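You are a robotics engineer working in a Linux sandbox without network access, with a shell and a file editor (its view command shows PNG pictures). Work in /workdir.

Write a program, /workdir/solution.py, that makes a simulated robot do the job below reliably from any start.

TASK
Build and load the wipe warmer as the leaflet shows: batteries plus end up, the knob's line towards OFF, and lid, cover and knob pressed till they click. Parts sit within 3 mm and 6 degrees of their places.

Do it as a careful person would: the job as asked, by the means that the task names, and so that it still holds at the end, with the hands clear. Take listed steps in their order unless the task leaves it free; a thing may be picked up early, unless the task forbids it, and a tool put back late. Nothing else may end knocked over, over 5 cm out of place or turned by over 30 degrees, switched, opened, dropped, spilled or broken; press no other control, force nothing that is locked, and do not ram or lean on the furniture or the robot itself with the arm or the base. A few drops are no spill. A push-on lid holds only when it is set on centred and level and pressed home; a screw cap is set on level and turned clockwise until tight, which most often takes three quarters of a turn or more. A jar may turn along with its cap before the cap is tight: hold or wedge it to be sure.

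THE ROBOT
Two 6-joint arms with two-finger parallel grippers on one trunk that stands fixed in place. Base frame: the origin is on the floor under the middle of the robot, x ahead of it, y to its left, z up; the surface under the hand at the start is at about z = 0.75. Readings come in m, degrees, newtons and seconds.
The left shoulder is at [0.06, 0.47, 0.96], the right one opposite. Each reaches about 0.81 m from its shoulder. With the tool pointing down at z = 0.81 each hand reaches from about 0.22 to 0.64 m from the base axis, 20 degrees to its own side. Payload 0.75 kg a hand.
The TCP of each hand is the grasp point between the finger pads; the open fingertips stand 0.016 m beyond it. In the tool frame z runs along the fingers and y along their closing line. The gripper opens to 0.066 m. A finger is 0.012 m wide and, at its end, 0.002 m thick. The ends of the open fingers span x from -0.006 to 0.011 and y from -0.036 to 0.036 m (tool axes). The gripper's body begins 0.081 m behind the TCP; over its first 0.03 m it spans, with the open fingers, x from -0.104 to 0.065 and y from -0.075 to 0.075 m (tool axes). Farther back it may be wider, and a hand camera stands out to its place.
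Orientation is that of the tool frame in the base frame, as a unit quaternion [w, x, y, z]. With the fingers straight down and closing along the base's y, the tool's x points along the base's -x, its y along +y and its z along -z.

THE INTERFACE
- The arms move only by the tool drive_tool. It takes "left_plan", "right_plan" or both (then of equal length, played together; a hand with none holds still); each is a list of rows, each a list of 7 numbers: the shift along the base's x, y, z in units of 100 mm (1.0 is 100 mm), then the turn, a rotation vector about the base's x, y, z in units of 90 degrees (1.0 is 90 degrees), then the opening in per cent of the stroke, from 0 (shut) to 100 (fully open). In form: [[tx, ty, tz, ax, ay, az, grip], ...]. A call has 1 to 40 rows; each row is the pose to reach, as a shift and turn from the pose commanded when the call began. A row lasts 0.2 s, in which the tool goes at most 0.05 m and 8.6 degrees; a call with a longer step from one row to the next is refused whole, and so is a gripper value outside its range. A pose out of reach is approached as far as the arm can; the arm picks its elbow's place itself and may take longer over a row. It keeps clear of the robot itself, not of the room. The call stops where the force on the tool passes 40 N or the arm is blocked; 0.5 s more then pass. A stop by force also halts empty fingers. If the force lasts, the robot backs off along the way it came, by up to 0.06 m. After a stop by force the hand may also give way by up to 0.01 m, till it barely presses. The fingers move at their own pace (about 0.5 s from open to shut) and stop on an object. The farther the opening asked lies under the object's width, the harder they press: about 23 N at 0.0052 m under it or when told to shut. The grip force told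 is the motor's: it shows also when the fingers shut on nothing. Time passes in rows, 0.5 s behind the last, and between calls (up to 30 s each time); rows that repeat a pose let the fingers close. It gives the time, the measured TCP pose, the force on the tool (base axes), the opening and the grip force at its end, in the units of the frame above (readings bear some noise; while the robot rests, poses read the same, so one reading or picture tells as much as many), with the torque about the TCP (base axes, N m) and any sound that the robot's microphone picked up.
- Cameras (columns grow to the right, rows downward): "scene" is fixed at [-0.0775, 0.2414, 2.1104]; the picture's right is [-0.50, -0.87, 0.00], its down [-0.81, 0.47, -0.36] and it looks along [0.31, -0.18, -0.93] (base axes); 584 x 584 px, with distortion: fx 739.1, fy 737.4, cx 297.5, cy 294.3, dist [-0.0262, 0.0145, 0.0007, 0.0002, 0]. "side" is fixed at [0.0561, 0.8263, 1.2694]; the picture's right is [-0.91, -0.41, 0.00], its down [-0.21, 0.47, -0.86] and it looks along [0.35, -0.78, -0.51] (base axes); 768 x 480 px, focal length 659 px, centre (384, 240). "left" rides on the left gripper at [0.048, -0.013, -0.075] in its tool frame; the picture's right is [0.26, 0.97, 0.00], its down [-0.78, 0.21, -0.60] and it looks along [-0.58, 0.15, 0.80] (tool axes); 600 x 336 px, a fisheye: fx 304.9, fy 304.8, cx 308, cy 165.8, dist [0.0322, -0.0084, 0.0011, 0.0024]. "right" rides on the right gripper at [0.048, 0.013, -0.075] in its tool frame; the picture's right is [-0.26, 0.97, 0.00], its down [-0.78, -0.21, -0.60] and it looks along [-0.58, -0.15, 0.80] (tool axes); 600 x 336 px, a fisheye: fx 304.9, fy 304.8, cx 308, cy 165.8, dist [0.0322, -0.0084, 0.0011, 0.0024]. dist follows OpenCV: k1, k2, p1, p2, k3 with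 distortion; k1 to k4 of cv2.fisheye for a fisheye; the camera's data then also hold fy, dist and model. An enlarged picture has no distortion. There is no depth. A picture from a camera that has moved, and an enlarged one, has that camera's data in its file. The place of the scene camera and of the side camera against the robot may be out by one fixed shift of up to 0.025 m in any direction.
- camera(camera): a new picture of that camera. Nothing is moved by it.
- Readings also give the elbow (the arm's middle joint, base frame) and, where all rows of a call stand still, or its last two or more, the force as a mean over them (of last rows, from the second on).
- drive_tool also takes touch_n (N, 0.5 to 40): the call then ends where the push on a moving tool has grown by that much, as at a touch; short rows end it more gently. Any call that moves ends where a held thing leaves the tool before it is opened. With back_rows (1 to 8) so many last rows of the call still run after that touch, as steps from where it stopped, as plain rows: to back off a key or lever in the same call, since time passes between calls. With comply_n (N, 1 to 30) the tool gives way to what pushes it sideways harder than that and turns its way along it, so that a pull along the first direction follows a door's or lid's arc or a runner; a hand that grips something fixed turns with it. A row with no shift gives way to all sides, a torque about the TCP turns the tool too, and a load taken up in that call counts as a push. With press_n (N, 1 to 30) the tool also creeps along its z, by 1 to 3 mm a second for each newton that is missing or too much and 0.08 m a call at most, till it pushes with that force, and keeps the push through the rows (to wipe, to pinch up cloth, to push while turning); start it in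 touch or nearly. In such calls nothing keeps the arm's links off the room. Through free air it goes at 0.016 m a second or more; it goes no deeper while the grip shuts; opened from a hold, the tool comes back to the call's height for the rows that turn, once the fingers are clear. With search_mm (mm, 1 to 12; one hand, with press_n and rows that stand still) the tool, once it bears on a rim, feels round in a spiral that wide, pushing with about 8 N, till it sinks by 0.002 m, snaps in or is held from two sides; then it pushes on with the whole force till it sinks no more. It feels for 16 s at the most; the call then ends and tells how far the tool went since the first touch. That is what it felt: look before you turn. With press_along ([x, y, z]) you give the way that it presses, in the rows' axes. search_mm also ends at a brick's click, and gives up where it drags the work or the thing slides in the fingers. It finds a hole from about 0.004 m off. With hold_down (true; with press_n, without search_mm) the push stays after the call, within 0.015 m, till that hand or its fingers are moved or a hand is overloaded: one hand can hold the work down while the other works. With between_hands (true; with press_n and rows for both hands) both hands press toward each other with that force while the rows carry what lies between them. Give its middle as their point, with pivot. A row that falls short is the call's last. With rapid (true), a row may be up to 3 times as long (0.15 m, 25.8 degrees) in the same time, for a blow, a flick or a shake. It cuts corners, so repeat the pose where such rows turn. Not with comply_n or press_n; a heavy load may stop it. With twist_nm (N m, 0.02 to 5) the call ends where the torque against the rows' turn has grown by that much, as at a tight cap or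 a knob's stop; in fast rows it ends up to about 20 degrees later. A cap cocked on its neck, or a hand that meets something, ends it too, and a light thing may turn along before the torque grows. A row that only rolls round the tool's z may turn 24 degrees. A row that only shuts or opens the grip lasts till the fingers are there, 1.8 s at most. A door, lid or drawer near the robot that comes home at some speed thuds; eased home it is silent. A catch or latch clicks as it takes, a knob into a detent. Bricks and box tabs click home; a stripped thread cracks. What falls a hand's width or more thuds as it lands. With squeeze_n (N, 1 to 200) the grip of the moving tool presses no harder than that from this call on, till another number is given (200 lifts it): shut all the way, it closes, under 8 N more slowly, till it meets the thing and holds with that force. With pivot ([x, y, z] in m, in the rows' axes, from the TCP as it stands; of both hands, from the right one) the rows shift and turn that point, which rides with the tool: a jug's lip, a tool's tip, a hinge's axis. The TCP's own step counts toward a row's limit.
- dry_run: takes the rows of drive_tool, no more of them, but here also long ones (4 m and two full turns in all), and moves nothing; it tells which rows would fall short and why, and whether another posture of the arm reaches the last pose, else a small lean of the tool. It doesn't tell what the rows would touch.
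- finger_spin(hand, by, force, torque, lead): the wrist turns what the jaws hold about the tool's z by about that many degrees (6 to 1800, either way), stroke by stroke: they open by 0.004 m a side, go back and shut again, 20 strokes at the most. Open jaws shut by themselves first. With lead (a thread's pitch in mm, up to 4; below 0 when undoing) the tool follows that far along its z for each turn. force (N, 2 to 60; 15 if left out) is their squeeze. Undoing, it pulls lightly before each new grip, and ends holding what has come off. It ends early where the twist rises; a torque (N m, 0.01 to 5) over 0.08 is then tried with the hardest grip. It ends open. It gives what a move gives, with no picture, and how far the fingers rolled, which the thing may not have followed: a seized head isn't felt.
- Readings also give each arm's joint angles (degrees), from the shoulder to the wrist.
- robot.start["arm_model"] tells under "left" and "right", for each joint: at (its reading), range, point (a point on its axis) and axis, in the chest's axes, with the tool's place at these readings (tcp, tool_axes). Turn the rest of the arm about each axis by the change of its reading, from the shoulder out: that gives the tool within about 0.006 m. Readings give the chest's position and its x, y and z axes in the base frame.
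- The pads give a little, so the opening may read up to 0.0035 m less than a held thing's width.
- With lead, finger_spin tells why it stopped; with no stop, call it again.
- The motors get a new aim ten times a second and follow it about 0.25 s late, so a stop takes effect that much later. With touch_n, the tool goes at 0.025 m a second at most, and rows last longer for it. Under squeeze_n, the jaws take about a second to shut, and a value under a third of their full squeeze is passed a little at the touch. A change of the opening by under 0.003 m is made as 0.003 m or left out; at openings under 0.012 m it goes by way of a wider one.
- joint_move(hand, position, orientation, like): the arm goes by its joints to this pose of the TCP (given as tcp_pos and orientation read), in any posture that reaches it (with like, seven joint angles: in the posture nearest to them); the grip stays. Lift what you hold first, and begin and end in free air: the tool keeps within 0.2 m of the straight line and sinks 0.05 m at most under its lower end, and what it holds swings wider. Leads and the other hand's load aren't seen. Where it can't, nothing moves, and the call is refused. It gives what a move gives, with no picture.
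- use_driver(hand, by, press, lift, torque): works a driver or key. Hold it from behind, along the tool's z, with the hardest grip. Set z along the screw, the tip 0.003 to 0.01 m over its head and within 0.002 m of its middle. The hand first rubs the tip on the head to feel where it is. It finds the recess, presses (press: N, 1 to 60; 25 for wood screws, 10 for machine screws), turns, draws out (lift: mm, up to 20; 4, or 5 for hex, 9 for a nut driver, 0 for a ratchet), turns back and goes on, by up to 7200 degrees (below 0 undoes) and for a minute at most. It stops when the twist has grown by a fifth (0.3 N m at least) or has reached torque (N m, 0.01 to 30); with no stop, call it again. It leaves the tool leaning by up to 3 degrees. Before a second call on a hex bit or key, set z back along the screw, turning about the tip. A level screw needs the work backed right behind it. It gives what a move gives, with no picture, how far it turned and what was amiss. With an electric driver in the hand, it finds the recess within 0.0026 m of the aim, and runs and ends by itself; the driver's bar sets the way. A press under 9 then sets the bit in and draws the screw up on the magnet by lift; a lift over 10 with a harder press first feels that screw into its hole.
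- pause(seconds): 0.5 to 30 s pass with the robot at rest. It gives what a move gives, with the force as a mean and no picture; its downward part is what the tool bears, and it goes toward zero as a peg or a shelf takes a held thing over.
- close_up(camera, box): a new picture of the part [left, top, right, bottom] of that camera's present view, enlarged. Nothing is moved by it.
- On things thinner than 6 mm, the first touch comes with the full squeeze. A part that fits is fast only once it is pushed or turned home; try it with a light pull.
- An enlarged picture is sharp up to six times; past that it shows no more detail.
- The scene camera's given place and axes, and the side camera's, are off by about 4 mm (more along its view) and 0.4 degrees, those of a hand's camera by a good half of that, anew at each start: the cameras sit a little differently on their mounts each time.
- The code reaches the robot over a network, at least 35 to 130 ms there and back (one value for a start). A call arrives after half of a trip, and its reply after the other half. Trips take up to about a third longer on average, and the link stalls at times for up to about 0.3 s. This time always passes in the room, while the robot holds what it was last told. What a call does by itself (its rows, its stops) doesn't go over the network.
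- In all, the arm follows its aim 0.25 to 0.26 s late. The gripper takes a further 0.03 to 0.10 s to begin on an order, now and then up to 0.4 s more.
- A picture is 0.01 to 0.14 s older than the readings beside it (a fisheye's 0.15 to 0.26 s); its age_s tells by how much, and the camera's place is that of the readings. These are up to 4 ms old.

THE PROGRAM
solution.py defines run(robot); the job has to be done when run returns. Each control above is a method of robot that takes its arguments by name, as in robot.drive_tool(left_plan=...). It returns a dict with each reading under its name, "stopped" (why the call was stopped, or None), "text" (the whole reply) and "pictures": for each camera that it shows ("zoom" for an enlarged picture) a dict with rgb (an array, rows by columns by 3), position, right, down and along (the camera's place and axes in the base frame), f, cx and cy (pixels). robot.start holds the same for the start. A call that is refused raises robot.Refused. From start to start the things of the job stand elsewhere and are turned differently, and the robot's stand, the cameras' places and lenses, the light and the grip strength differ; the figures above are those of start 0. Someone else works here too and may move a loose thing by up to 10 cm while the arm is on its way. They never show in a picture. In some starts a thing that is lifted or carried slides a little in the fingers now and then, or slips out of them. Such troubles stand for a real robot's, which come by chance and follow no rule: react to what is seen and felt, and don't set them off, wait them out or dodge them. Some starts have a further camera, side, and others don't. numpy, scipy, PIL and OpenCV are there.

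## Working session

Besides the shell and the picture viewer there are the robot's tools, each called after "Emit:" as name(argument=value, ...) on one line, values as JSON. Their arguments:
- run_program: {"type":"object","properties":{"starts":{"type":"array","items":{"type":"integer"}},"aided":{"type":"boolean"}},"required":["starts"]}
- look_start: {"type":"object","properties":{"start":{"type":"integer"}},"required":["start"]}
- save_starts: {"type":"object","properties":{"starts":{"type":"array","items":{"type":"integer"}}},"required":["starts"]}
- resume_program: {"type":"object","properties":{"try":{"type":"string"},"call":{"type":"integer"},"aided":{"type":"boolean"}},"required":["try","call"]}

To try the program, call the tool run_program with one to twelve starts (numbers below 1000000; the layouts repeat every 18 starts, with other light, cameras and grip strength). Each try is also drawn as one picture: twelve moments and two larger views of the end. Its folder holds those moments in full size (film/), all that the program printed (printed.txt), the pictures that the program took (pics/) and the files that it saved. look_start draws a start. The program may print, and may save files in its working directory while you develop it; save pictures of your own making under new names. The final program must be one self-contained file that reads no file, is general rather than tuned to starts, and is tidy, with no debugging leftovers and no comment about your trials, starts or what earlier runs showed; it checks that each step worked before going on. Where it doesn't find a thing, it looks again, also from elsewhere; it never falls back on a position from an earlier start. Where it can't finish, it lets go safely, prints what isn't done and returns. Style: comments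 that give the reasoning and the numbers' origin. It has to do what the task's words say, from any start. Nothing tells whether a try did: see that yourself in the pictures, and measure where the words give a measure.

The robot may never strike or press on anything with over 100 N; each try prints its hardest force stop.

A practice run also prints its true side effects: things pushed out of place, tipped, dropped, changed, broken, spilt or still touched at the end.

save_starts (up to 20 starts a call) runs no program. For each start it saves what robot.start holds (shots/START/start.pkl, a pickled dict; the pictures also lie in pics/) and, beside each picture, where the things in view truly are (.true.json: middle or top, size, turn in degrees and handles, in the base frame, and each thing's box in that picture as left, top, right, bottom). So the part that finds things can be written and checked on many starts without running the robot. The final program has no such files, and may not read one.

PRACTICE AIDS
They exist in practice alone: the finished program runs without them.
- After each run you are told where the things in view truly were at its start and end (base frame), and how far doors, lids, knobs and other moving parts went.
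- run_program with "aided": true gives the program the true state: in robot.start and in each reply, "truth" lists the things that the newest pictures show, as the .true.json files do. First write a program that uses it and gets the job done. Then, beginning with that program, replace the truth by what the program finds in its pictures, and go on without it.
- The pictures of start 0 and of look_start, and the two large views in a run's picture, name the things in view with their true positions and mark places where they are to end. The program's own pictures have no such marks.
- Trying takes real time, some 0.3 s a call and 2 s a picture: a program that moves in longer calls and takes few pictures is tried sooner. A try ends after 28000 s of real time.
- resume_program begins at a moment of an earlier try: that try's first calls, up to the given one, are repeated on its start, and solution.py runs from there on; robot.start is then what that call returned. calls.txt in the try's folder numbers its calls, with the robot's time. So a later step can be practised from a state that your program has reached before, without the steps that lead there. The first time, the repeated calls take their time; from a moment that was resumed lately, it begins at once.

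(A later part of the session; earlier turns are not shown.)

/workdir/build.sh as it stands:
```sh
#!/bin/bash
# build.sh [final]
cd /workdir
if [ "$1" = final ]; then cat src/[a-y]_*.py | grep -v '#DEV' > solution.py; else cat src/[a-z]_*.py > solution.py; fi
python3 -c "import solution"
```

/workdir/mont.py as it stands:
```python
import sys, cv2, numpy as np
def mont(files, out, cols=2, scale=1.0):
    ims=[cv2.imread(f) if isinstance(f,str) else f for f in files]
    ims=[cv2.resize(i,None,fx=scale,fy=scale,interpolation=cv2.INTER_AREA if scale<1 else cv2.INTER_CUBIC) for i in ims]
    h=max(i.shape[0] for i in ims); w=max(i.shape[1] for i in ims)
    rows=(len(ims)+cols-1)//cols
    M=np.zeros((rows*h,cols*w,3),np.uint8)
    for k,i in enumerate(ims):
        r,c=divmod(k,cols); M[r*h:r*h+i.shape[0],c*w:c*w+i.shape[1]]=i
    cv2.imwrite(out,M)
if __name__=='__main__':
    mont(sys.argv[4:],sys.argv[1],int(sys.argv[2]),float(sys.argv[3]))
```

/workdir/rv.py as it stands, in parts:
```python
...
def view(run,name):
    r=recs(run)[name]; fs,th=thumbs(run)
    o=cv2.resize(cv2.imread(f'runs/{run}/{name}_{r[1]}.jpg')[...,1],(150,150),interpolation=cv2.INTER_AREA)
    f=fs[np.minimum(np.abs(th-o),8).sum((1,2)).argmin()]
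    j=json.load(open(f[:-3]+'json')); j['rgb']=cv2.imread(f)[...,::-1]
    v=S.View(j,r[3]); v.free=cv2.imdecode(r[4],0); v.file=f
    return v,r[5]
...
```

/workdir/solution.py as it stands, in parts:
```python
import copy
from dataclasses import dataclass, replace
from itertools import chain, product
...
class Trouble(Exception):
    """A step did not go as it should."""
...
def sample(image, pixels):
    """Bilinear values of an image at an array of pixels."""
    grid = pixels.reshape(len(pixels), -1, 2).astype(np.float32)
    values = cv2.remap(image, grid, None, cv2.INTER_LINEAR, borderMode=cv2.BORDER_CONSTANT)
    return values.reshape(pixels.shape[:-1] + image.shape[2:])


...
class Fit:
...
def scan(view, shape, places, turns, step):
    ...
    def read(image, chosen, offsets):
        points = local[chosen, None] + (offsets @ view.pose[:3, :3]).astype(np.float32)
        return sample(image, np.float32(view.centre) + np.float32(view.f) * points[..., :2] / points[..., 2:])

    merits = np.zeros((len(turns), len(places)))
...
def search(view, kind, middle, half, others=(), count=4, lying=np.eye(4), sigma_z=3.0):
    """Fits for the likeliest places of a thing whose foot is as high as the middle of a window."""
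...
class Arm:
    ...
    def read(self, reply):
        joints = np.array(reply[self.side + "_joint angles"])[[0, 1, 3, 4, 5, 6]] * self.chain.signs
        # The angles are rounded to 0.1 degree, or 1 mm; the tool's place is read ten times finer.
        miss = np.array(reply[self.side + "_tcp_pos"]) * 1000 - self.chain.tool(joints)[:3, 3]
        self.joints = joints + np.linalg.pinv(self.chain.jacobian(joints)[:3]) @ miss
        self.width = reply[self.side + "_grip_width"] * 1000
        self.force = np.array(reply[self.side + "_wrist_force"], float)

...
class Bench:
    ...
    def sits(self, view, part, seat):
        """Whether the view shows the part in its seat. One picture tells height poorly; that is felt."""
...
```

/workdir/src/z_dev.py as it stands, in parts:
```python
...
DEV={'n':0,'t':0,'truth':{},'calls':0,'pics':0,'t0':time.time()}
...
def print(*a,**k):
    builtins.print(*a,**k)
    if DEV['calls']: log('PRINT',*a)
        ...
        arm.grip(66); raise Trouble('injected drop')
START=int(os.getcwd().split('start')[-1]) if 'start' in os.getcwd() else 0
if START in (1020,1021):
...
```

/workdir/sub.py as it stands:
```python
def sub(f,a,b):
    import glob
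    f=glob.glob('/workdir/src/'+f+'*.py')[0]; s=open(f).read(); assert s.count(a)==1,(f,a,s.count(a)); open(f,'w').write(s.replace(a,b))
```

```bash
cd /workdir && grep -hE '^scene|hands' runs/027*/log.txt | head; python3 - <<'E'
from sub import sub
s=open('src/z_dev.py').read(); open('src/z_dev.py','w').write(s[:s.index('START=int(')])
sub('e_','''        return sample(image, np.float32(view.centre) + np.float32(view.f) * points[..., :2] / points[..., 2:])
''','''        depth = np.maximum(points[..., 2:], 1)
        return sample(image, np.float32(view.centre) + np.float32(view.f) * points[..., :2] / depth)
''')
sub('a_','''import copy
''','''"""Build and load the wipe warmer in the leaflet's order.

The parts fit their holes with about 1 mm of play, while the arms lie several
millimetres and degrees from where they are read. So the work is led by sight:

1. The scene camera finds the housing, the trays and the parts, by fitting
   models of their edges to its pictures.
2. Each hand looks at the housing from four postures, which calibrates its arm.
3. For each part an arm and a grasp are chosen. If its seat is out of easy
   reach, the housing is first slid nearer.
4. The part is looked at, gripped and brought over its hole. There one picture
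   shows both; it is lined up, set in by feel, and pressed until it is down
   or is heard to click. A last look checks that it sits.

A check that fails raises Trouble. Then the hands withdraw, everything is
looked for anew, and the step is tried again.
"""

import copy
''')
E
./build.sh final; python3 - <<'E'
import ast,collections,re
src=open('/workdir/solution.py').read(); t=ast.parse(src)
loads=collections.Counter()
for n in ast.walk(t):
    if isinstance(n,ast.Name) and isinstance(n.ctx,ast.Load): loads[n.id]+=1
    if isinstance(n,ast.Attribute) and isinstance(n.ctx,ast.Load): loads[n.attr]+=1
for n in ast.walk(t):
    if isinstance(n,(ast.FunctionDef,ast.ClassDef)) and not loads[n.name] and not n.name.startswith('__'): print('unused def',n.name)
    if isinstance(n,ast.alias) and not loads[n.asname or n.name]: print('unused import',n.name)
    if isinstance(n,ast.Attribute) and isinstance(n.ctx,ast.Store) and not loads[n.attr]: print('unused attr',n.attr)
    if isinstance(n,ast.FunctionDef):
        L={m.id for m in ast.walk(n) if isinstance(m,ast.Name) and isinstance(m.ctx,ast.Load)}
        St={m.id for m in ast.walk(n) if isinstance(m,ast.Name) and isinstance(m.ctx,ast.Store)}|{a.arg for a in n.args.args}
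        if St-L-{'_','self'}: print(n.name,St-L-{'_','self'})
for n in t.body:
    if isinstance(n,ast.Assign):
        for m in ast.walk(n):
            if isinstance(m,ast.Name) and isinstance(m.ctx,ast.Store) and not loads[m.id]: print('unused const',m.id)
print(len(src.splitlines()),[i+1 for i,l in enumerate(src.splitlines()) if len(l)>120])
print([l for l in src.splitlines() if re.search(r'dev\(|DEV|truth|trial|runs?\b|open\(|starts?\b.*#|#.*\bstarts?\b',l)])
E
```

```text
scene [461.5  10.3 750.2] -24.836131437402553
c11 59s hands [451.7 4.3 750. ] -26.40
scene [399.7 -16.8 760.8] -94.66541892134424
c17 98s hands [409.5 -20.1 750. ] -95.52
scene [401.8 -17.2 755.3] -94.62999594525786
c115 341s hands [406.9 -37.5 749.4] -95.03
scene [401.8 -17.3 755. ] -94.62104389014266
c190 562s hands [407.9 -37.8 749.4] -95.15
scene [401.8 -16.9 756.1] -94.85624733690312
c301 809s hands [407. -37.4 749.4] -95.13
unused def run
2085 []
["MOST_PUSH = 33.0                   # N as read; one more stage would run into the robot's stop at 40", '        # Its many parallel edges can catch a fit beside the truth, which then scores under 0.8.', '# differently at each start. One offset for each joint explains that to about', 'def run(robot):']
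```

```bash
cd /workdir && cp -r src bak/src_028 && cp solution.py bak/final_028.py && md5sum solution.py
```

```text
b92fc35b63cb2e1ff142057a9c2c489e  solution.py
```

Emit:
run_program(starts=[150,151,152,153,154,155,156,157,158,159,160,161])

```text
start 150: the program ran to its end; ended at 713 s after 361 calls; force stops 0; side effects: none; picture: runs/028_start150/film.png
truly, at the start (base frame, m): warmer housing middle [0.458, -0.042, 0.788], turned -131.0 degrees; heater plate middle [0.425, 0.327, 0.767], turned -99.0 degrees; twin tub middle [0.563, 0.306, 0.776], turned -99.0 degrees; wipe stack middle [0.405, 0.196, 0.769], turned -99.0 degrees; press plate middle [0.287, -0.415, 0.761], turned -102.0 degrees; wipe stack middle [0.544, 0.175, 0.769], turned -99.0 degrees; press plate middle [0.424, -0.444, 0.761], turned -102.0 degrees; battery middle [0.293, -0.223, 0.779], turned -102.0 degrees; battery middle [0.356, -0.237, 0.779], turned -102.0 degrees; warmer lid middle [0.455, -0.311, 0.77], turned -102.0 degrees; battery cover middle [0.309, -0.29, 0.764], turned -102.0 degrees; heat knob middle [0.296, -0.352, 0.763], turned -102.0 degrees; parts tray middle [0.374, -0.343, 0.757], turned -102.0 degrees; parts tray middle [0.487, 0.267, 0.757], turned -99.0 degrees; wipe warmer leaflet middle [0.694, -0.064, 0.883], turned -99.0 degrees; wet wipe middle [0.666, -0.355, 0.759], its own corners [[0.681, -0.339, 0.756], [0.719, -0.322, 0.753], [0.611, -0.393, 0.772], [0.617, -0.407, 0.75]], 27% lying open
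truly, at the end (base frame, m): warmer housing middle [0.343, -0.029, 0.788], turned -95.0 degrees; heater plate middle [0.346, 0.008, 0.771], turned -95.0 degrees; twin tub middle [0.346, 0.009, 0.784], turned -96.0 degrees; wipe stack middle [0.35, 0.045, 0.781], turned -95.0 degrees; press plate middle [0.35, 0.045, 0.803], turned -96.0 degrees; wipe stack middle [0.343, -0.027, 0.781], turned -95.0 degrees; press plate middle [0.344, -0.025, 0.803], turned -96.0 degrees; battery middle [0.37, -0.107, 0.803], turned -134.0 degrees; battery middle [0.34, -0.104, 0.803], turned -88.0 degrees; warmer lid middle [0.346, 0.009, 0.824], turned -95.0 degrees; battery cover middle [0.355, -0.106, 0.824], turned -96.0 degrees; heat knob middle [0.3, -0.1, 0.823], turned -96.0 degrees
truly, parts that move: yellow bottle lid turns from 0 (shut) to 150 (open) degrees: -0 at the start, -0 to -0 on the way, -0 at the end; cream bottle lid turns from 0 (shut) to 150 (open) degrees: -0 at the start, -0 to -0 on the way, -0 at the end; navy bottle lid turns from 0 (shut) to 150 (open) degrees: -0 at the start, -0 to -0 on the way, -0 at the end
Lid, attempt 1: the lid is not where it was expected
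The wipe warmer is built and loaded.

start 151: the program ran to its end; ended at 639 s after 321 calls; force stops 0; side effects: none; picture: runs/028_start151/film.png
truly, at the start (base frame, m): warmer housing middle [0.345, 0.128, 0.788], turned 61.0 degrees; heater plate middle [0.242, 0.45, 0.767], turned -78.0 degrees; twin tub middle [0.379, 0.48, 0.776], turned -78.0 degrees; wipe stack middle [0.27, 0.321, 0.769], turned -78.0 degrees; press plate middle [0.4, -0.307, 0.761], turned -77.0 degrees; wipe stack middle [0.407, 0.351, 0.769], turned -78.0 degrees; press plate middle [0.536, -0.276, 0.761], turned -77.0 degrees; battery middle [0.324, -0.132, 0.779], turned -77.0 degrees; battery middle [0.387, -0.117, 0.779], turned -77.0 degrees; warmer lid middle [0.508, -0.143, 0.77], turned -77.0 degrees; battery cover middle [0.367, -0.186, 0.764], turned -77.0 degrees; heat knob middle [0.381, -0.247, 0.763], turned -77.0 degrees; wipe warmer leaflet middle [0.63, 0.177, 0.883], turned -78.0 degrees; parts tray middle [0.321, 0.416, 0.757], turned -78.0 degrees; parts tray middle [0.448, -0.206, 0.757], turned -77.0 degrees; yellow bottle lid middle [0.753, 0.261, 0.907], turned to -0.0 degrees (shut 0.0, open 150.0)
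truly, at the end (base frame, m): warmer housing middle [0.356, -0.005, 0.788], turned 9.0 degrees; heater plate middle [0.32, -0.01, 0.771], turned -171.0 degrees; twin tub middle [0.319, -0.01, 0.784], turned -171.0 degrees; wipe stack middle [0.355, -0.005, 0.781], turned -171.0 degrees; press plate middle [0.355, -0.004, 0.803], turned 9.0 degrees; wipe stack middle [0.285, -0.015, 0.781], turned -171.0 degrees; press plate middle [0.286, -0.015, 0.803], turned -171.0 degrees; battery middle [0.425, 0.04, 0.803], turned -70.0 degrees; battery middle [0.43, 0.012, 0.803], turned -79.0 degrees; warmer lid middle [0.319, -0.011, 0.824], turned 9.0 degrees; battery cover middle [0.428, 0.026, 0.824], turned 9.0 degrees; heat knob middle [0.436, -0.029, 0.823], turned 10.0 degrees
truly, parts that move: yellow bottle lid turns from 0 (shut) to 150 (open) degrees: -0 at the start, -0 to -0 on the way, -0 at the end; cream bottle lid turns from 0 (shut) to 150 (open) degrees: -0 at the start, -0 to -0 on the way, -0 at the end; navy bottle lid turns from 0 (shut) to 150 (open) degrees: -0 at the start, -0 to -0 on the way, -0 at the end
The wipe warmer is built and loaded.

start 152: the program ran to its end; ended at 685 s after 381 calls; force stops 0; side effects: none; picture: runs/028_start152/film.png
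truly, at the start (base frame, m): warmer housing middle [0.41, 0.105, 0.788], turned 88.0 degrees; heater plate middle [0.31, 0.468, 0.767], turned -79.0 degrees; twin tub middle [0.447, 0.495, 0.776], turned -79.0 degrees; wipe stack middle [0.335, 0.338, 0.769], turned -79.0 degrees; press plate middle [0.433, -0.281, 0.761], turned -80.0 degrees; wipe stack middle [0.472, 0.365, 0.769], turned -79.0 degrees; press plate middle [0.571, -0.255, 0.761], turned -80.0 degrees; battery middle [0.365, -0.102, 0.779], turned -80.0 degrees; battery middle [0.428, -0.09, 0.779], turned -80.0 degrees; warmer lid middle [0.548, -0.121, 0.77], turned -80.0 degrees; battery cover middle [0.405, -0.158, 0.764], turned -80.0 degrees; heat knob middle [0.417, -0.22, 0.763], turned -80.0 degrees; parts tray middle [0.486, -0.181, 0.757], turned -80.0 degrees; parts tray middle [0.388, 0.432, 0.757], turned -79.0 degrees; wipe warmer leaflet middle [0.69, 0.185, 0.883], turned -79.0 degrees
truly, at the end (base frame, m): warmer housing middle [0.388, 0.019, 0.788], turned 178.0 degrees; heater plate middle [0.427, 0.018, 0.771], turned -2.0 degrees; twin tub middle [0.427, 0.017, 0.784], turned -2.0 degrees; wipe stack middle [0.392, 0.017, 0.781], turned -2.0 degrees; press plate middle [0.461, 0.015, 0.803], turned -2.0 degrees; wipe stack middle [0.462, 0.015, 0.781], turned -2.0 degrees; press plate middle [0.392, 0.019, 0.803], turned -2.0 degrees; battery middle [0.312, 0.016, 0.803], turned -74.0 degrees; battery middle [0.312, -0.013, 0.803], turned -80.0 degrees; warmer lid middle [0.426, 0.018, 0.824], turned -2.0 degrees; battery cover middle [0.312, 0.001, 0.824], turned -2.0 degrees; heat knob middle [0.314, 0.057, 0.823], turned 178.0 degrees
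truly, parts that move: yellow bottle lid turns from 0 (shut) to 150 (open) degrees: -0 at the start, -0 to -0 on the way, -0 at the end
The wipe warmer is built and loaded.

start 153: the program ran to its end; ended at 709 s after 345 calls; force stops 0; side effects: none; picture: runs/028_start153/film.png
truly, at the start (base frame, m): warmer housing middle [0.385, 0.075, 0.788], turned 48.0 degrees; heater plate middle [0.271, 0.429, 0.767], turned -78.0 degrees; twin tub middle [0.408, 0.459, 0.776], turned -78.0 degrees; wipe stack middle [0.299, 0.3, 0.769], turned -78.0 degrees; press plate middle [0.427, -0.326, 0.761], turned -79.0 degrees; wipe stack middle [0.436, 0.329, 0.769], turned -78.0 degrees; press plate middle [0.564, -0.298, 0.761], turned -79.0 degrees; battery middle [0.356, -0.148, 0.779], turned -79.0 degrees; battery middle [0.42, -0.135, 0.779], turned -79.0 degrees; warmer lid middle [0.54, -0.165, 0.77], turned -79.0 degrees; battery cover middle [0.397, -0.203, 0.764], turned -79.0 degrees; heat knob middle [0.41, -0.265, 0.763], turned -79.0 degrees; parts tray middle [0.478, -0.226, 0.757], turned -79.0 degrees; parts tray middle [0.35, 0.395, 0.757], turned -78.0 degrees
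truly, at the end (base frame, m): warmer housing middle [0.383, -0.022, 0.788], turned 3.0 degrees; heater plate middle [0.345, -0.024, 0.771], turned -176.0 degrees; twin tub middle [0.345, -0.024, 0.784], turned -176.0 degrees; wipe stack middle [0.381, -0.022, 0.781], turned -176.0 degrees; press plate middle [0.38, -0.021, 0.803], turned 4.0 degrees; wipe stack middle [0.31, -0.025, 0.781], turned -176.0 degrees; press plate middle [0.311, -0.025, 0.803], turned 4.0 degrees; battery middle [0.458, -0.012, 0.803], turned -98.0 degrees; warmer lid middle [0.345, -0.024, 0.824], turned 3.0 degrees; battery cover middle [0.457, 0.003, 0.824], turned 4.0 degrees; heat knob middle [0.46, -0.053, 0.823], turned 5.0 degrees
truly, parts that move: yellow bottle lid turns from 0 (shut) to 150 (open) degrees: -0 at the start, -0 to -0 on the way, -0 at the end; cream bottle lid turns from 0 (shut) to 150 (open) degrees: -0 at the start, -0 to -0 on the way, -0 at the end; navy bottle lid turns from 0 (shut) to 150 (open) degrees: -0 at the start, -0 to -0 on the way, -0 at the end
Wipe stack, attempt 1: the fingers did not get to their place
The wipe warmer is built and loaded.

start 154: the program ran to its end; ended at 735 s after 350 calls; force stops 0; side effects: none; picture: runs/028_start154/film.png
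truly, at the start (base frame, m): warmer housing middle [0.459, 0.107, 0.788], turned -172.0 degrees; heater plate middle [0.362, 0.433, 0.767], turned -82.0 degrees; twin tub middle [0.501, 0.452, 0.776], turned -82.0 degrees; wipe stack middle [0.38, 0.302, 0.769], turned -82.0 degrees; press plate middle [0.458, -0.298, 0.761], turned -82.0 degrees; wipe stack middle [0.518, 0.321, 0.769], turned -82.0 degrees; press plate middle [0.596, -0.278, 0.761], turned -82.0 degrees; battery middle [0.396, -0.117, 0.779], turned -82.0 degrees; battery middle [0.46, -0.108, 0.779], turned -82.0 degrees; warmer lid middle [0.579, -0.143, 0.77], turned -82.0 degrees; battery cover middle [0.435, -0.175, 0.764], turned -82.0 degrees; heat knob middle [0.444, -0.237, 0.763], turned -82.0 degrees; parts tray middle [0.514, -0.201, 0.757], turned -82.0 degrees; parts tray middle [0.438, 0.393, 0.757], turned -82.0 degrees
truly, at the end (base frame, m): warmer housing middle [0.445, 0.001, 0.788], turned -172.0 degrees; heater plate middle [0.484, 0.006, 0.771], turned -172.0 degrees; twin tub middle [0.483, 0.007, 0.784], turned -172.0 degrees; wipe stack middle [0.448, 0.002, 0.781], turned -173.0 degrees; press plate middle [0.516, 0.011, 0.803], turned 8.0 degrees; wipe stack middle [0.518, 0.012, 0.781], turned -172.0 degrees; press plate middle [0.449, 0.001, 0.803], turned 8.0 degrees; battery middle [0.371, -0.014, 0.803], turned -56.0 degrees; battery middle [0.376, -0.044, 0.803], turned -35.0 degrees; warmer lid middle [0.483, 0.007, 0.824], turned 8.0 degrees; battery cover middle [0.374, -0.029, 0.824], turned 9.0 degrees; heat knob middle [0.366, 0.026, 0.823], turned -171.0 degrees
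truly, parts that move: yellow bottle lid turns from 0 (shut) to 150 (open) degrees: -0 at the start, -0 to -0 on the way, -0 at the end; cream bottle lid turns from 0 (shut) to 150 (open) degrees: -0 at the start, -0 to -0 on the way, -0 at the end
Press plate, attempt 1: stopped in row 23 (right hand): the held thing left the tool; the commanded pose is now the measured one
The wipe warmer is built and loaded.

start 155: the program ran to its end; ended at 699 s after 354 calls; force stops 0; side effects: none; picture: runs/028_start155/film.png
truly, at the start (base frame, m): warmer housing middle [0.466, -0.035, 0.788], turned -121.0 degrees; heater plate middle [0.423, 0.34, 0.767], turned -99.0 degrees; twin tub middle [0.561, 0.318, 0.776], turned -99.0 degrees; wipe stack middle [0.402, 0.21, 0.769], turned -99.0 degrees; press plate middle [0.284, -0.416, 0.761], turned -102.0 degrees; wipe stack middle [0.54, 0.188, 0.769], turned -99.0 degrees; press plate middle [0.421, -0.446, 0.761], turned -102.0 degrees; battery middle [0.29, -0.225, 0.779], turned -102.0 degrees; battery middle [0.353, -0.239, 0.779], turned -102.0 degrees; warmer lid middle [0.452, -0.313, 0.77], turned -102.0 degrees; battery cover middle [0.306, -0.292, 0.764], turned -102.0 degrees; heat knob middle [0.293, -0.354, 0.763], turned -102.0 degrees; parts tray middle [0.371, -0.345, 0.757], turned -102.0 degrees; wet wipe middle [0.661, -0.343, 0.759], its own corners [[0.675, -0.326, 0.756], [0.713, -0.309, 0.753], [0.605, -0.381, 0.772], [0.612, -0.395, 0.75]], 27% lying open; parts tray middle [0.484, 0.28, 0.757], turned -99.0 degrees; navy bottle lid middle [0.763, -0.44, 0.922], turned to -0.0 degrees (shut 0.0, open 150.0)
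truly, at the end (base frame, m): warmer housing middle [0.35, -0.034, 0.788], turned -93.0 degrees; heater plate middle [0.353, 0.004, 0.771], turned -93.0 degrees; twin tub middle [0.352, 0.003, 0.784], turned -93.0 degrees; wipe stack middle [0.35, -0.031, 0.781], turned -94.0 degrees; press plate middle [0.355, 0.038, 0.803], turned -93.0 degrees; wipe stack middle [0.355, 0.037, 0.781], turned -93.0 degrees; press plate middle [0.35, -0.031, 0.803], turned -93.0 degrees; battery middle [0.35, -0.109, 0.803], turned -82.0 degrees; battery middle [0.381, -0.111, 0.803], turned -124.0 degrees; warmer lid middle [0.352, 0.004, 0.824], turned -93.0 degrees; battery cover middle [0.366, -0.11, 0.824], turned -94.0 degrees; heat knob middle [0.31, -0.107, 0.823], turned -94.0 degrees
truly, parts that move: navy bottle lid turns from 0 (shut) to 150 (open) degrees: -0 at the start, -0 to -0 on the way, -0 at the end; navy bottle lid turns from 0 (shut) to 150 (open) degrees: -0 at the start, -0 to -0 on the way, -0 at the end; navy bottle lid turns from 0 (shut) to 150 (open) degrees: -0 at the start, -0 to -0 on the way, -0 at the end; yellow bottle lid turns from 0 (shut) to 150 (open) degrees: -0 at the start, -0 to -0 on the way, -0 at the end; cream bottle lid turns from 0 (shut) to 150 (open) degrees: -0 at the start, -0 to -0 on the way, -0 at the end
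Wipe stack, attempt 1: the wipe stack is not where it was expected
The wipe warmer is built and loaded.

start 156: the program ran to its end; ended at 680 s after 336 calls; force stops 0; side effects: none; picture: runs/028_start156/film.png
truly, at the start (base frame, m): warmer housing middle [0.449, 0.006, 0.788], turned -25.0 degrees; heater plate middle [0.431, 0.318, 0.767], turned -98.0 degrees; twin tub middle [0.57, 0.299, 0.776], turned -98.0 degrees; wipe stack middle [0.413, 0.187, 0.769], turned -98.0 degrees; press plate middle [0.303, -0.454, 0.761], turned -101.0 degrees; wipe stack middle [0.552, 0.168, 0.769], turned -98.0 degrees; press plate middle [0.441, -0.481, 0.761], turned -101.0 degrees; battery middle [0.304, -0.263, 0.779], turned -101.0 degrees; battery middle [0.368, -0.275, 0.779], turned -101.0 degrees; warmer lid middle [0.468, -0.347, 0.77], turned -101.0 degrees; battery cover middle [0.322, -0.33, 0.764], turned -101.0 degrees; heat knob middle [0.31, -0.392, 0.763], turned -101.0 degrees; parts tray middle [0.388, -0.381, 0.757], turned -101.0 degrees; parts tray middle [0.494, 0.259, 0.757], turned -98.0 degrees; wet wipe middle [0.684, -0.359, 0.759], its own corners [[0.698, -0.342, 0.756], [0.736, -0.324, 0.753], [0.63, -0.398, 0.772], [0.636, -0.412, 0.75]], 27% lying open; navy bottle lid middle [0.789, -0.454, 0.922], turned to -0.0 degrees (shut 0.0, open 150.0)
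truly, at the end (base frame, m): warmer housing middle [0.395, -0.053, 0.788], turned -18.0 degrees; heater plate middle [0.359, -0.041, 0.771], turned 162.0 degrees; twin tub middle [0.359, -0.042, 0.784], turned 162.0 degrees; wipe stack middle [0.327, -0.031, 0.781], turned 162.0 degrees; press plate middle [0.393, -0.051, 0.803], turned -18.0 degrees; wipe stack middle [0.393, -0.052, 0.781], turned 162.0 degrees; press plate middle [0.326, -0.03, 0.803], turned -18.0 degrees; battery middle [0.478, -0.042, 0.803], turned -121.0 degrees; battery middle [0.468, -0.071, 0.803], turned -93.0 degrees; warmer lid middle [0.359, -0.041, 0.824], turned -18.0 degrees; battery cover middle [0.473, -0.056, 0.824], turned -18.0 degrees; heat knob middle [0.456, -0.11, 0.823], turned -17.0 degrees
truly, parts that move: navy bottle lid turns from 0 (shut) to 150 (open) degrees: -0 at the start, -0 to -0 on the way, -0 at the end; navy bottle lid turns from 0 (shut) to 150 (open) degrees: -0 at the start, -0 to -0 on the way, -0 at the end; navy bottle lid turns from 0 (shut) to 150 (open) degrees: -0 at the start, -0 to -0 on the way, -0 at the end; yellow bottle lid turns from 0 (shut) to 150 (open) degrees: -0 at the start, -0 to -0 on the way, -0 at the end
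The wipe warmer is built and loaded.

start 157: the program ran to its end; ended at 537 s after 292 calls; force stops 0; side effects: none; picture: runs/028_start157/film.png
truly, at the start (base frame, m): warmer housing middle [0.404, -0.032, 0.788], turned -94.0 degrees; heater plate middle [0.401, 0.319, 0.767], turned -95.0 degrees; twin tub middle [0.541, 0.305, 0.776], turned -95.0 degrees; wipe stack middle [0.389, 0.187, 0.769], turned -95.0 degrees; press plate middle [0.303, -0.428, 0.761], turned -98.0 degrees; wipe stack middle [0.528, 0.174, 0.769], turned -95.0 degrees; press plate middle [0.442, -0.447, 0.761], turned -98.0 degrees; battery middle [0.295, -0.237, 0.779], turned -98.0 degrees; battery middle [0.359, -0.246, 0.779], turned -98.0 degrees; warmer lid middle [0.463, -0.313, 0.77], turned -98.0 degrees; battery cover middle [0.316, -0.302, 0.764], turned -98.0 degrees; heat knob middle [0.307, -0.365, 0.763], turned -98.0 degrees; parts tray middle [0.385, -0.35, 0.757], turned -98.0 degrees; parts tray middle [0.466, 0.262, 0.757], turned -95.0 degrees; wet wipe middle [0.683, -0.347, 0.759], its own corners [[0.696, -0.33, 0.756], [0.733, -0.31, 0.753], [0.63, -0.389, 0.772], [0.637, -0.402, 0.75]], 27% lying open; navy bottle lid middle [0.791, -0.437, 0.922], turned to -0.0 degrees (shut 0.0, open 150.0)
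truly, at the end (base frame, m): warmer housing middle [0.404, -0.032, 0.788], turned -94.0 degrees; heater plate middle [0.406, 0.006, 0.771], turned -94.0 degrees; twin tub middle [0.407, 0.005, 0.784], turned -94.0 degrees; wipe stack middle [0.41, 0.04, 0.781], turned -95.0 degrees; press plate middle [0.403, -0.029, 0.803], turned -94.0 degrees; wipe stack middle [0.404, -0.029, 0.781], turned -94.0 degrees; press plate middle [0.411, 0.041, 0.803], turned -94.0 degrees; battery middle [0.434, -0.109, 0.803], turned -106.0 degrees; battery middle [0.403, -0.107, 0.803], turned -70.0 degrees; warmer lid middle [0.406, 0.006, 0.824], turned -94.0 degrees; battery cover middle [0.418, -0.108, 0.824], turned -94.0 degrees; heat knob middle [0.362, -0.104, 0.823], turned -94.0 degrees
truly, parts that move: navy bottle lid turns from 0 (shut) to 150 (open) degrees: -0 at the start, -0 to -0 on the way, -0 at the end; navy bottle lid turns from 0 (shut) to 150 (open) degrees: -0 at the start, -0 to -0 on the way, -0 at the end; navy bottle lid turns from 0 (shut) to 150 (open) degrees: -0 at the start, -0 to -0 on the way, -0 at the end; yellow bottle lid turns from 0 (shut) to 150 (open) degrees: -0 at the start, -0 to -0 on the way, -0 at the end
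The wipe warmer is built and loaded.

start 158: the program ran to its end; ended at 706 s after 369 calls; force stops 0; side effects: none; picture: runs/028_start158/film.png
truly, at the start (base frame, m): warmer housing middle [0.528, -0.046, 0.788], turned -98.0 degrees; heater plate middle [0.489, 0.31, 0.767], turned -103.0 degrees; twin tub middle [0.628, 0.306, 0.776], turned 163.0 degrees; wipe stack middle [0.459, 0.182, 0.769], turned -103.0 degrees; press plate middle [0.346, -0.399, 0.761], turned -103.0 degrees; wipe stack middle [0.595, 0.149, 0.769], turned -103.0 degrees; press plate middle [0.483, -0.43, 0.761], turned -103.0 degrees; battery middle [0.353, -0.208, 0.779], turned -103.0 degrees; battery middle [0.417, -0.222, 0.779], turned -103.0 degrees; warmer lid middle [0.515, -0.297, 0.77], turned -103.0 degrees; battery cover middle [0.369, -0.275, 0.764], turned -103.0 degrees; heat knob middle [0.355, -0.336, 0.763], turned -103.0 degrees; parts tray middle [0.434, -0.328, 0.757], turned -103.0 degrees; parts tray middle [0.546, 0.245, 0.757], turned -103.0 degrees
truly, at the end (base frame, m): warmer housing middle [0.388, -0.033, 0.788], turned -97.0 degrees; heater plate middle [0.393, 0.005, 0.771], turned -97.0 degrees; twin tub middle [0.393, 0.004, 0.784], turned 82.0 degrees; wipe stack middle [0.398, 0.039, 0.781], turned -97.0 degrees; press plate middle [0.397, 0.038, 0.803], turned -97.0 degrees; wipe stack middle [0.388, -0.031, 0.781], turned -98.0 degrees; press plate middle [0.389, -0.029, 0.803], turned -98.0 degrees; battery middle [0.383, -0.108, 0.803], turned -88.0 degrees; battery middle [0.414, -0.112, 0.803], turned -111.0 degrees; warmer lid middle [0.393, 0.005, 0.824], turned -98.0 degrees; battery cover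 middle [0.398, -0.11, 0.824], turned -98.0 degrees; heat knob middle [0.343, -0.102, 0.823], turned -98.0 degrees
truly, parts that move: yellow bottle lid turns from 0 (shut) to 150 (open) degrees: -0 at the start, -0 to -0 on the way, -0 at the end; cream bottle lid turns from 0 (shut) to 150 (open) degrees: -0 at the start, -0 to -0 on the way, -0 at the end
Wipe stack, attempt 1: the wipe stack is not where it was expected
The wipe warmer is built and loaded.

start 159: the program ran to its end; ended at 639 s after 330 calls; force stops 0; side effects: none; picture: runs/028_start159/film.png
truly, at the start (base frame, m): warmer housing middle [0.374, 0.023, 0.788], turned -38.0 degrees; heater plate middle [0.356, 0.365, 0.767], turned -95.0 degrees; twin tub middle [0.495, 0.352, 0.776], turned -95.0 degrees; wipe stack middle [0.345, 0.233, 0.769], turned -95.0 degrees; press plate middle [0.266, -0.413, 0.761], turned -97.0 degrees; wipe stack middle [0.484, 0.221, 0.769], turned -95.0 degrees; press plate middle [0.405, -0.431, 0.761], turned -97.0 degrees; battery middle [0.256, -0.222, 0.779], turned -97.0 degrees; battery middle [0.321, -0.23, 0.779], turned -97.0 degrees; warmer lid middle [0.425, -0.296, 0.77], turned -97.0 degrees; battery cover middle [0.278, -0.287, 0.764], turned -97.0 degrees; heat knob middle [0.27, -0.35, 0.763], turned -97.0 degrees; parts tray middle [0.347, -0.335, 0.757], turned -97.0 degrees; wipe warmer leaflet middle [0.646, -0.024, 0.883], turned -95.0 degrees; parts tray middle [0.421, 0.309, 0.757], turned -95.0 degrees; wet wipe middle [0.643, -0.299, 0.759], its own corners [[0.656, -0.281, 0.756], [0.693, -0.261, 0.753], [0.591, -0.341, 0.772], [0.598, -0.354, 0.75]], 27% lying open
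truly, at the end (base frame, m): warmer housing middle [0.374, 0.023, 0.788], turned -38.0 degrees; heater plate middle [0.345, 0.046, 0.771], turned 142.0 degrees; twin tub middle [0.344, 0.046, 0.784], turned 142.0 degrees; wipe stack middle [0.374, 0.025, 0.781], turned 142.0 degrees; press plate middle [0.372, 0.025, 0.803], turned -38.0 degrees; wipe stack middle [0.317, 0.068, 0.781], turned 141.0 degrees; press plate middle [0.318, 0.068, 0.803], turned -38.0 degrees; battery middle [0.454, 0.004, 0.803], turned -106.0 degrees; battery middle [0.436, -0.019, 0.803], turned -106.0 degrees; warmer lid middle [0.344, 0.047, 0.824], turned -38.0 degrees; battery cover middle [0.445, -0.007, 0.824], turned -38.0 degrees; heat knob middle [0.411, -0.051, 0.823], turned -38.0 degrees
truly, parts that move: yellow bottle lid turns from 0 (shut) to 150 (open) degrees: -0 at the start, -0 to -0 on the way, -0 at the end
Wipe stack, attempt 1: stopped in row 7 (left hand): the held thing left the tool; the commanded pose is now the measured one
The wipe warmer is built and loaded.

start 160: the program ran to its end; ended at 579 s after 295 calls; force stops 0; side effects: none; picture: runs/028_start160/film.png
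truly, at the start (base frame, m): warmer housing middle [0.402, 0.018, 0.788], turned -32.0 degrees; heater plate middle [0.351, 0.351, 0.767], turned -90.0 degrees; twin tub middle [0.491, 0.35, 0.776], turned -90.0 degrees; wipe stack middle [0.351, 0.219, 0.769], turned -90.0 degrees; press plate middle [0.333, -0.363, 0.761], turned -88.0 degrees; wipe stack middle [0.491, 0.218, 0.769], turned -90.0 degrees; press plate middle [0.473, -0.358, 0.761], turned -88.0 degrees; battery middle [0.291, -0.176, 0.779], turned -88.0 degrees; battery middle [0.356, -0.174, 0.779], turned -88.0 degrees; warmer lid middle [0.47, -0.222, 0.77], turned -88.0 degrees; battery cover middle [0.323, -0.237, 0.764], turned -88.0 degrees; heat knob middle [0.325, -0.3, 0.763], turned -88.0 degrees; parts tray middle [0.421, 0.3, 0.757], turned -90.0 degrees; wipe warmer leaflet middle [0.67, 0.0, 0.883], turned -90.0 degrees; parts tray middle [0.399, -0.272, 0.757], turned -88.0 degrees
truly, at the end (base frame, m): warmer housing middle [0.402, 0.018, 0.788], turned -32.0 degrees; heater plate middle [0.37, 0.038, 0.771], turned 148.0 degrees; twin tub middle [0.37, 0.038, 0.784], turned 148.0 degrees; wipe stack middle [0.4, 0.019, 0.781], turned 148.0 degrees; press plate middle [0.341, 0.057, 0.803], turned -32.0 degrees; wipe stack middle [0.341, 0.056, 0.781], turned 148.0 degrees; press plate middle [0.4, 0.02, 0.803], turned -32.0 degrees; battery middle [0.484, 0.007, 0.803], turned -75.0 degrees; battery middle [0.468, -0.018, 0.803], turned -88.0 degrees; warmer lid middle [0.369, 0.038, 0.824], turned -32.0 degrees; battery cover middle [0.476, -0.005, 0.824], turned -32.0 degrees; heat knob middle [0.446, -0.052, 0.823], turned -32.0 degrees
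truly, parts that move: yellow bottle lid turns from 0 (shut) to 150 (open) degrees: -0 at the start, -0 to -0 on the way, -0 at the end
The wipe warmer is built and loaded.

start 161: the program ran to its end; ended at 765 s after 371 calls; force stops 0; side effects: none; picture: runs/028_start161/film.png
truly, at the start (base frame, m): warmer housing middle [0.41, 0.1, 0.788], turned -78.0 degrees; heater plate middle [0.314, 0.409, 0.767], turned -80.0 degrees; twin tub middle [0.452, 0.433, 0.776], turned -80.0 degrees; wipe stack middle [0.337, 0.279, 0.769], turned -80.0 degrees; press plate middle [0.426, -0.354, 0.761], turned -79.0 degrees; wipe stack middle [0.475, 0.303, 0.769], turned -80.0 degrees; press plate middle [0.563, -0.328, 0.761], turned -79.0 degrees; battery middle [0.356, -0.176, 0.779], turned -79.0 degrees; battery middle [0.42, -0.163, 0.779], turned -79.0 degrees; warmer lid middle [0.54, -0.194, 0.77], turned -79.0 degrees; battery cover middle [0.397, -0.231, 0.764], turned -79.0 degrees; heat knob middle [0.409, -0.293, 0.763], turned -79.0 degrees; parts tray middle [0.478, -0.254, 0.757], turned -79.0 degrees; wipe warmer leaflet middle [0.689, 0.118, 0.883], turned -80.0 degrees; parts tray middle [0.392, 0.371, 0.757], turned -80.0 degrees; wet wipe middle [0.761, -0.159, 0.759], its own corners [[0.77, -0.139, 0.756], [0.8, -0.11, 0.753], [0.721, -0.213, 0.772], [0.732, -0.225, 0.75]], 27% lying open
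truly, at the end (base frame, m): warmer housing middle [0.359, 0.003, 0.788], turned -78.0 degrees; heater plate middle [0.351, 0.04, 0.771], turned -78.0 degrees; twin tub middle [0.351, 0.039, 0.784], turned -78.0 degrees; wipe stack middle [0.359, 0.006, 0.781], turned -78.0 degrees; press plate middle [0.343, 0.072, 0.803], turned -78.0 degrees; wipe stack middle [0.345, 0.075, 0.781], turned -78.0 degrees; press plate middle [0.359, 0.005, 0.803], turned -78.0 degrees; battery middle [0.379, -0.069, 0.803], turned -88.0 degrees; battery middle [0.408, -0.063, 0.803], turned -66.0 degrees; warmer lid middle [0.351, 0.04, 0.824], turned -78.0 degrees; battery cover middle [0.394, -0.067, 0.824], turned -78.0 degrees; heat knob middle [0.339, -0.078, 0.823], turned -78.0 degrees
truly, parts that move: yellow bottle lid turns from 0 (shut) to 150 (open) degrees: -0 at the start, -0 to -0 on the way, -0 at the end; navy bottle lid turns from 0 (shut) to 150 (open) degrees: -0 at the start, -0 to -0 on the way, -0 at the end
Press plate, attempt 1: the press plate can't be set in as it is held
Press plate, attempt 1: the press plate is not where it was expected
The wipe warmer is built and loaded.
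```

```bash
cd /workdir && ls runs/028_start153 runs/028_start153/film; cat runs/028_start153/printed.txt; f=($(ls runs/028_start153/pics/*_zoom.png)); n=${#f[@]}; echo $n; python3 mont.py tmp/m153.png 5 0.45 ${f[@]:$((n-20)):20}
```

```text
runs/028_start153:
calls.txt
film
film.png
pics
printed.txt
solution.py

runs/028_start153/film:
00_0s.png
01_30s.png
02_58s.png
03_100s.png
04_126s.png
05_163s.png
06_218s.png
07_298s.png
08_377s.png
09_484s.png
10_601s.png
11_709s.png
Wipe stack, attempt 1: the fingers did not get to their place
The wipe warmer is built and loaded.
93
```

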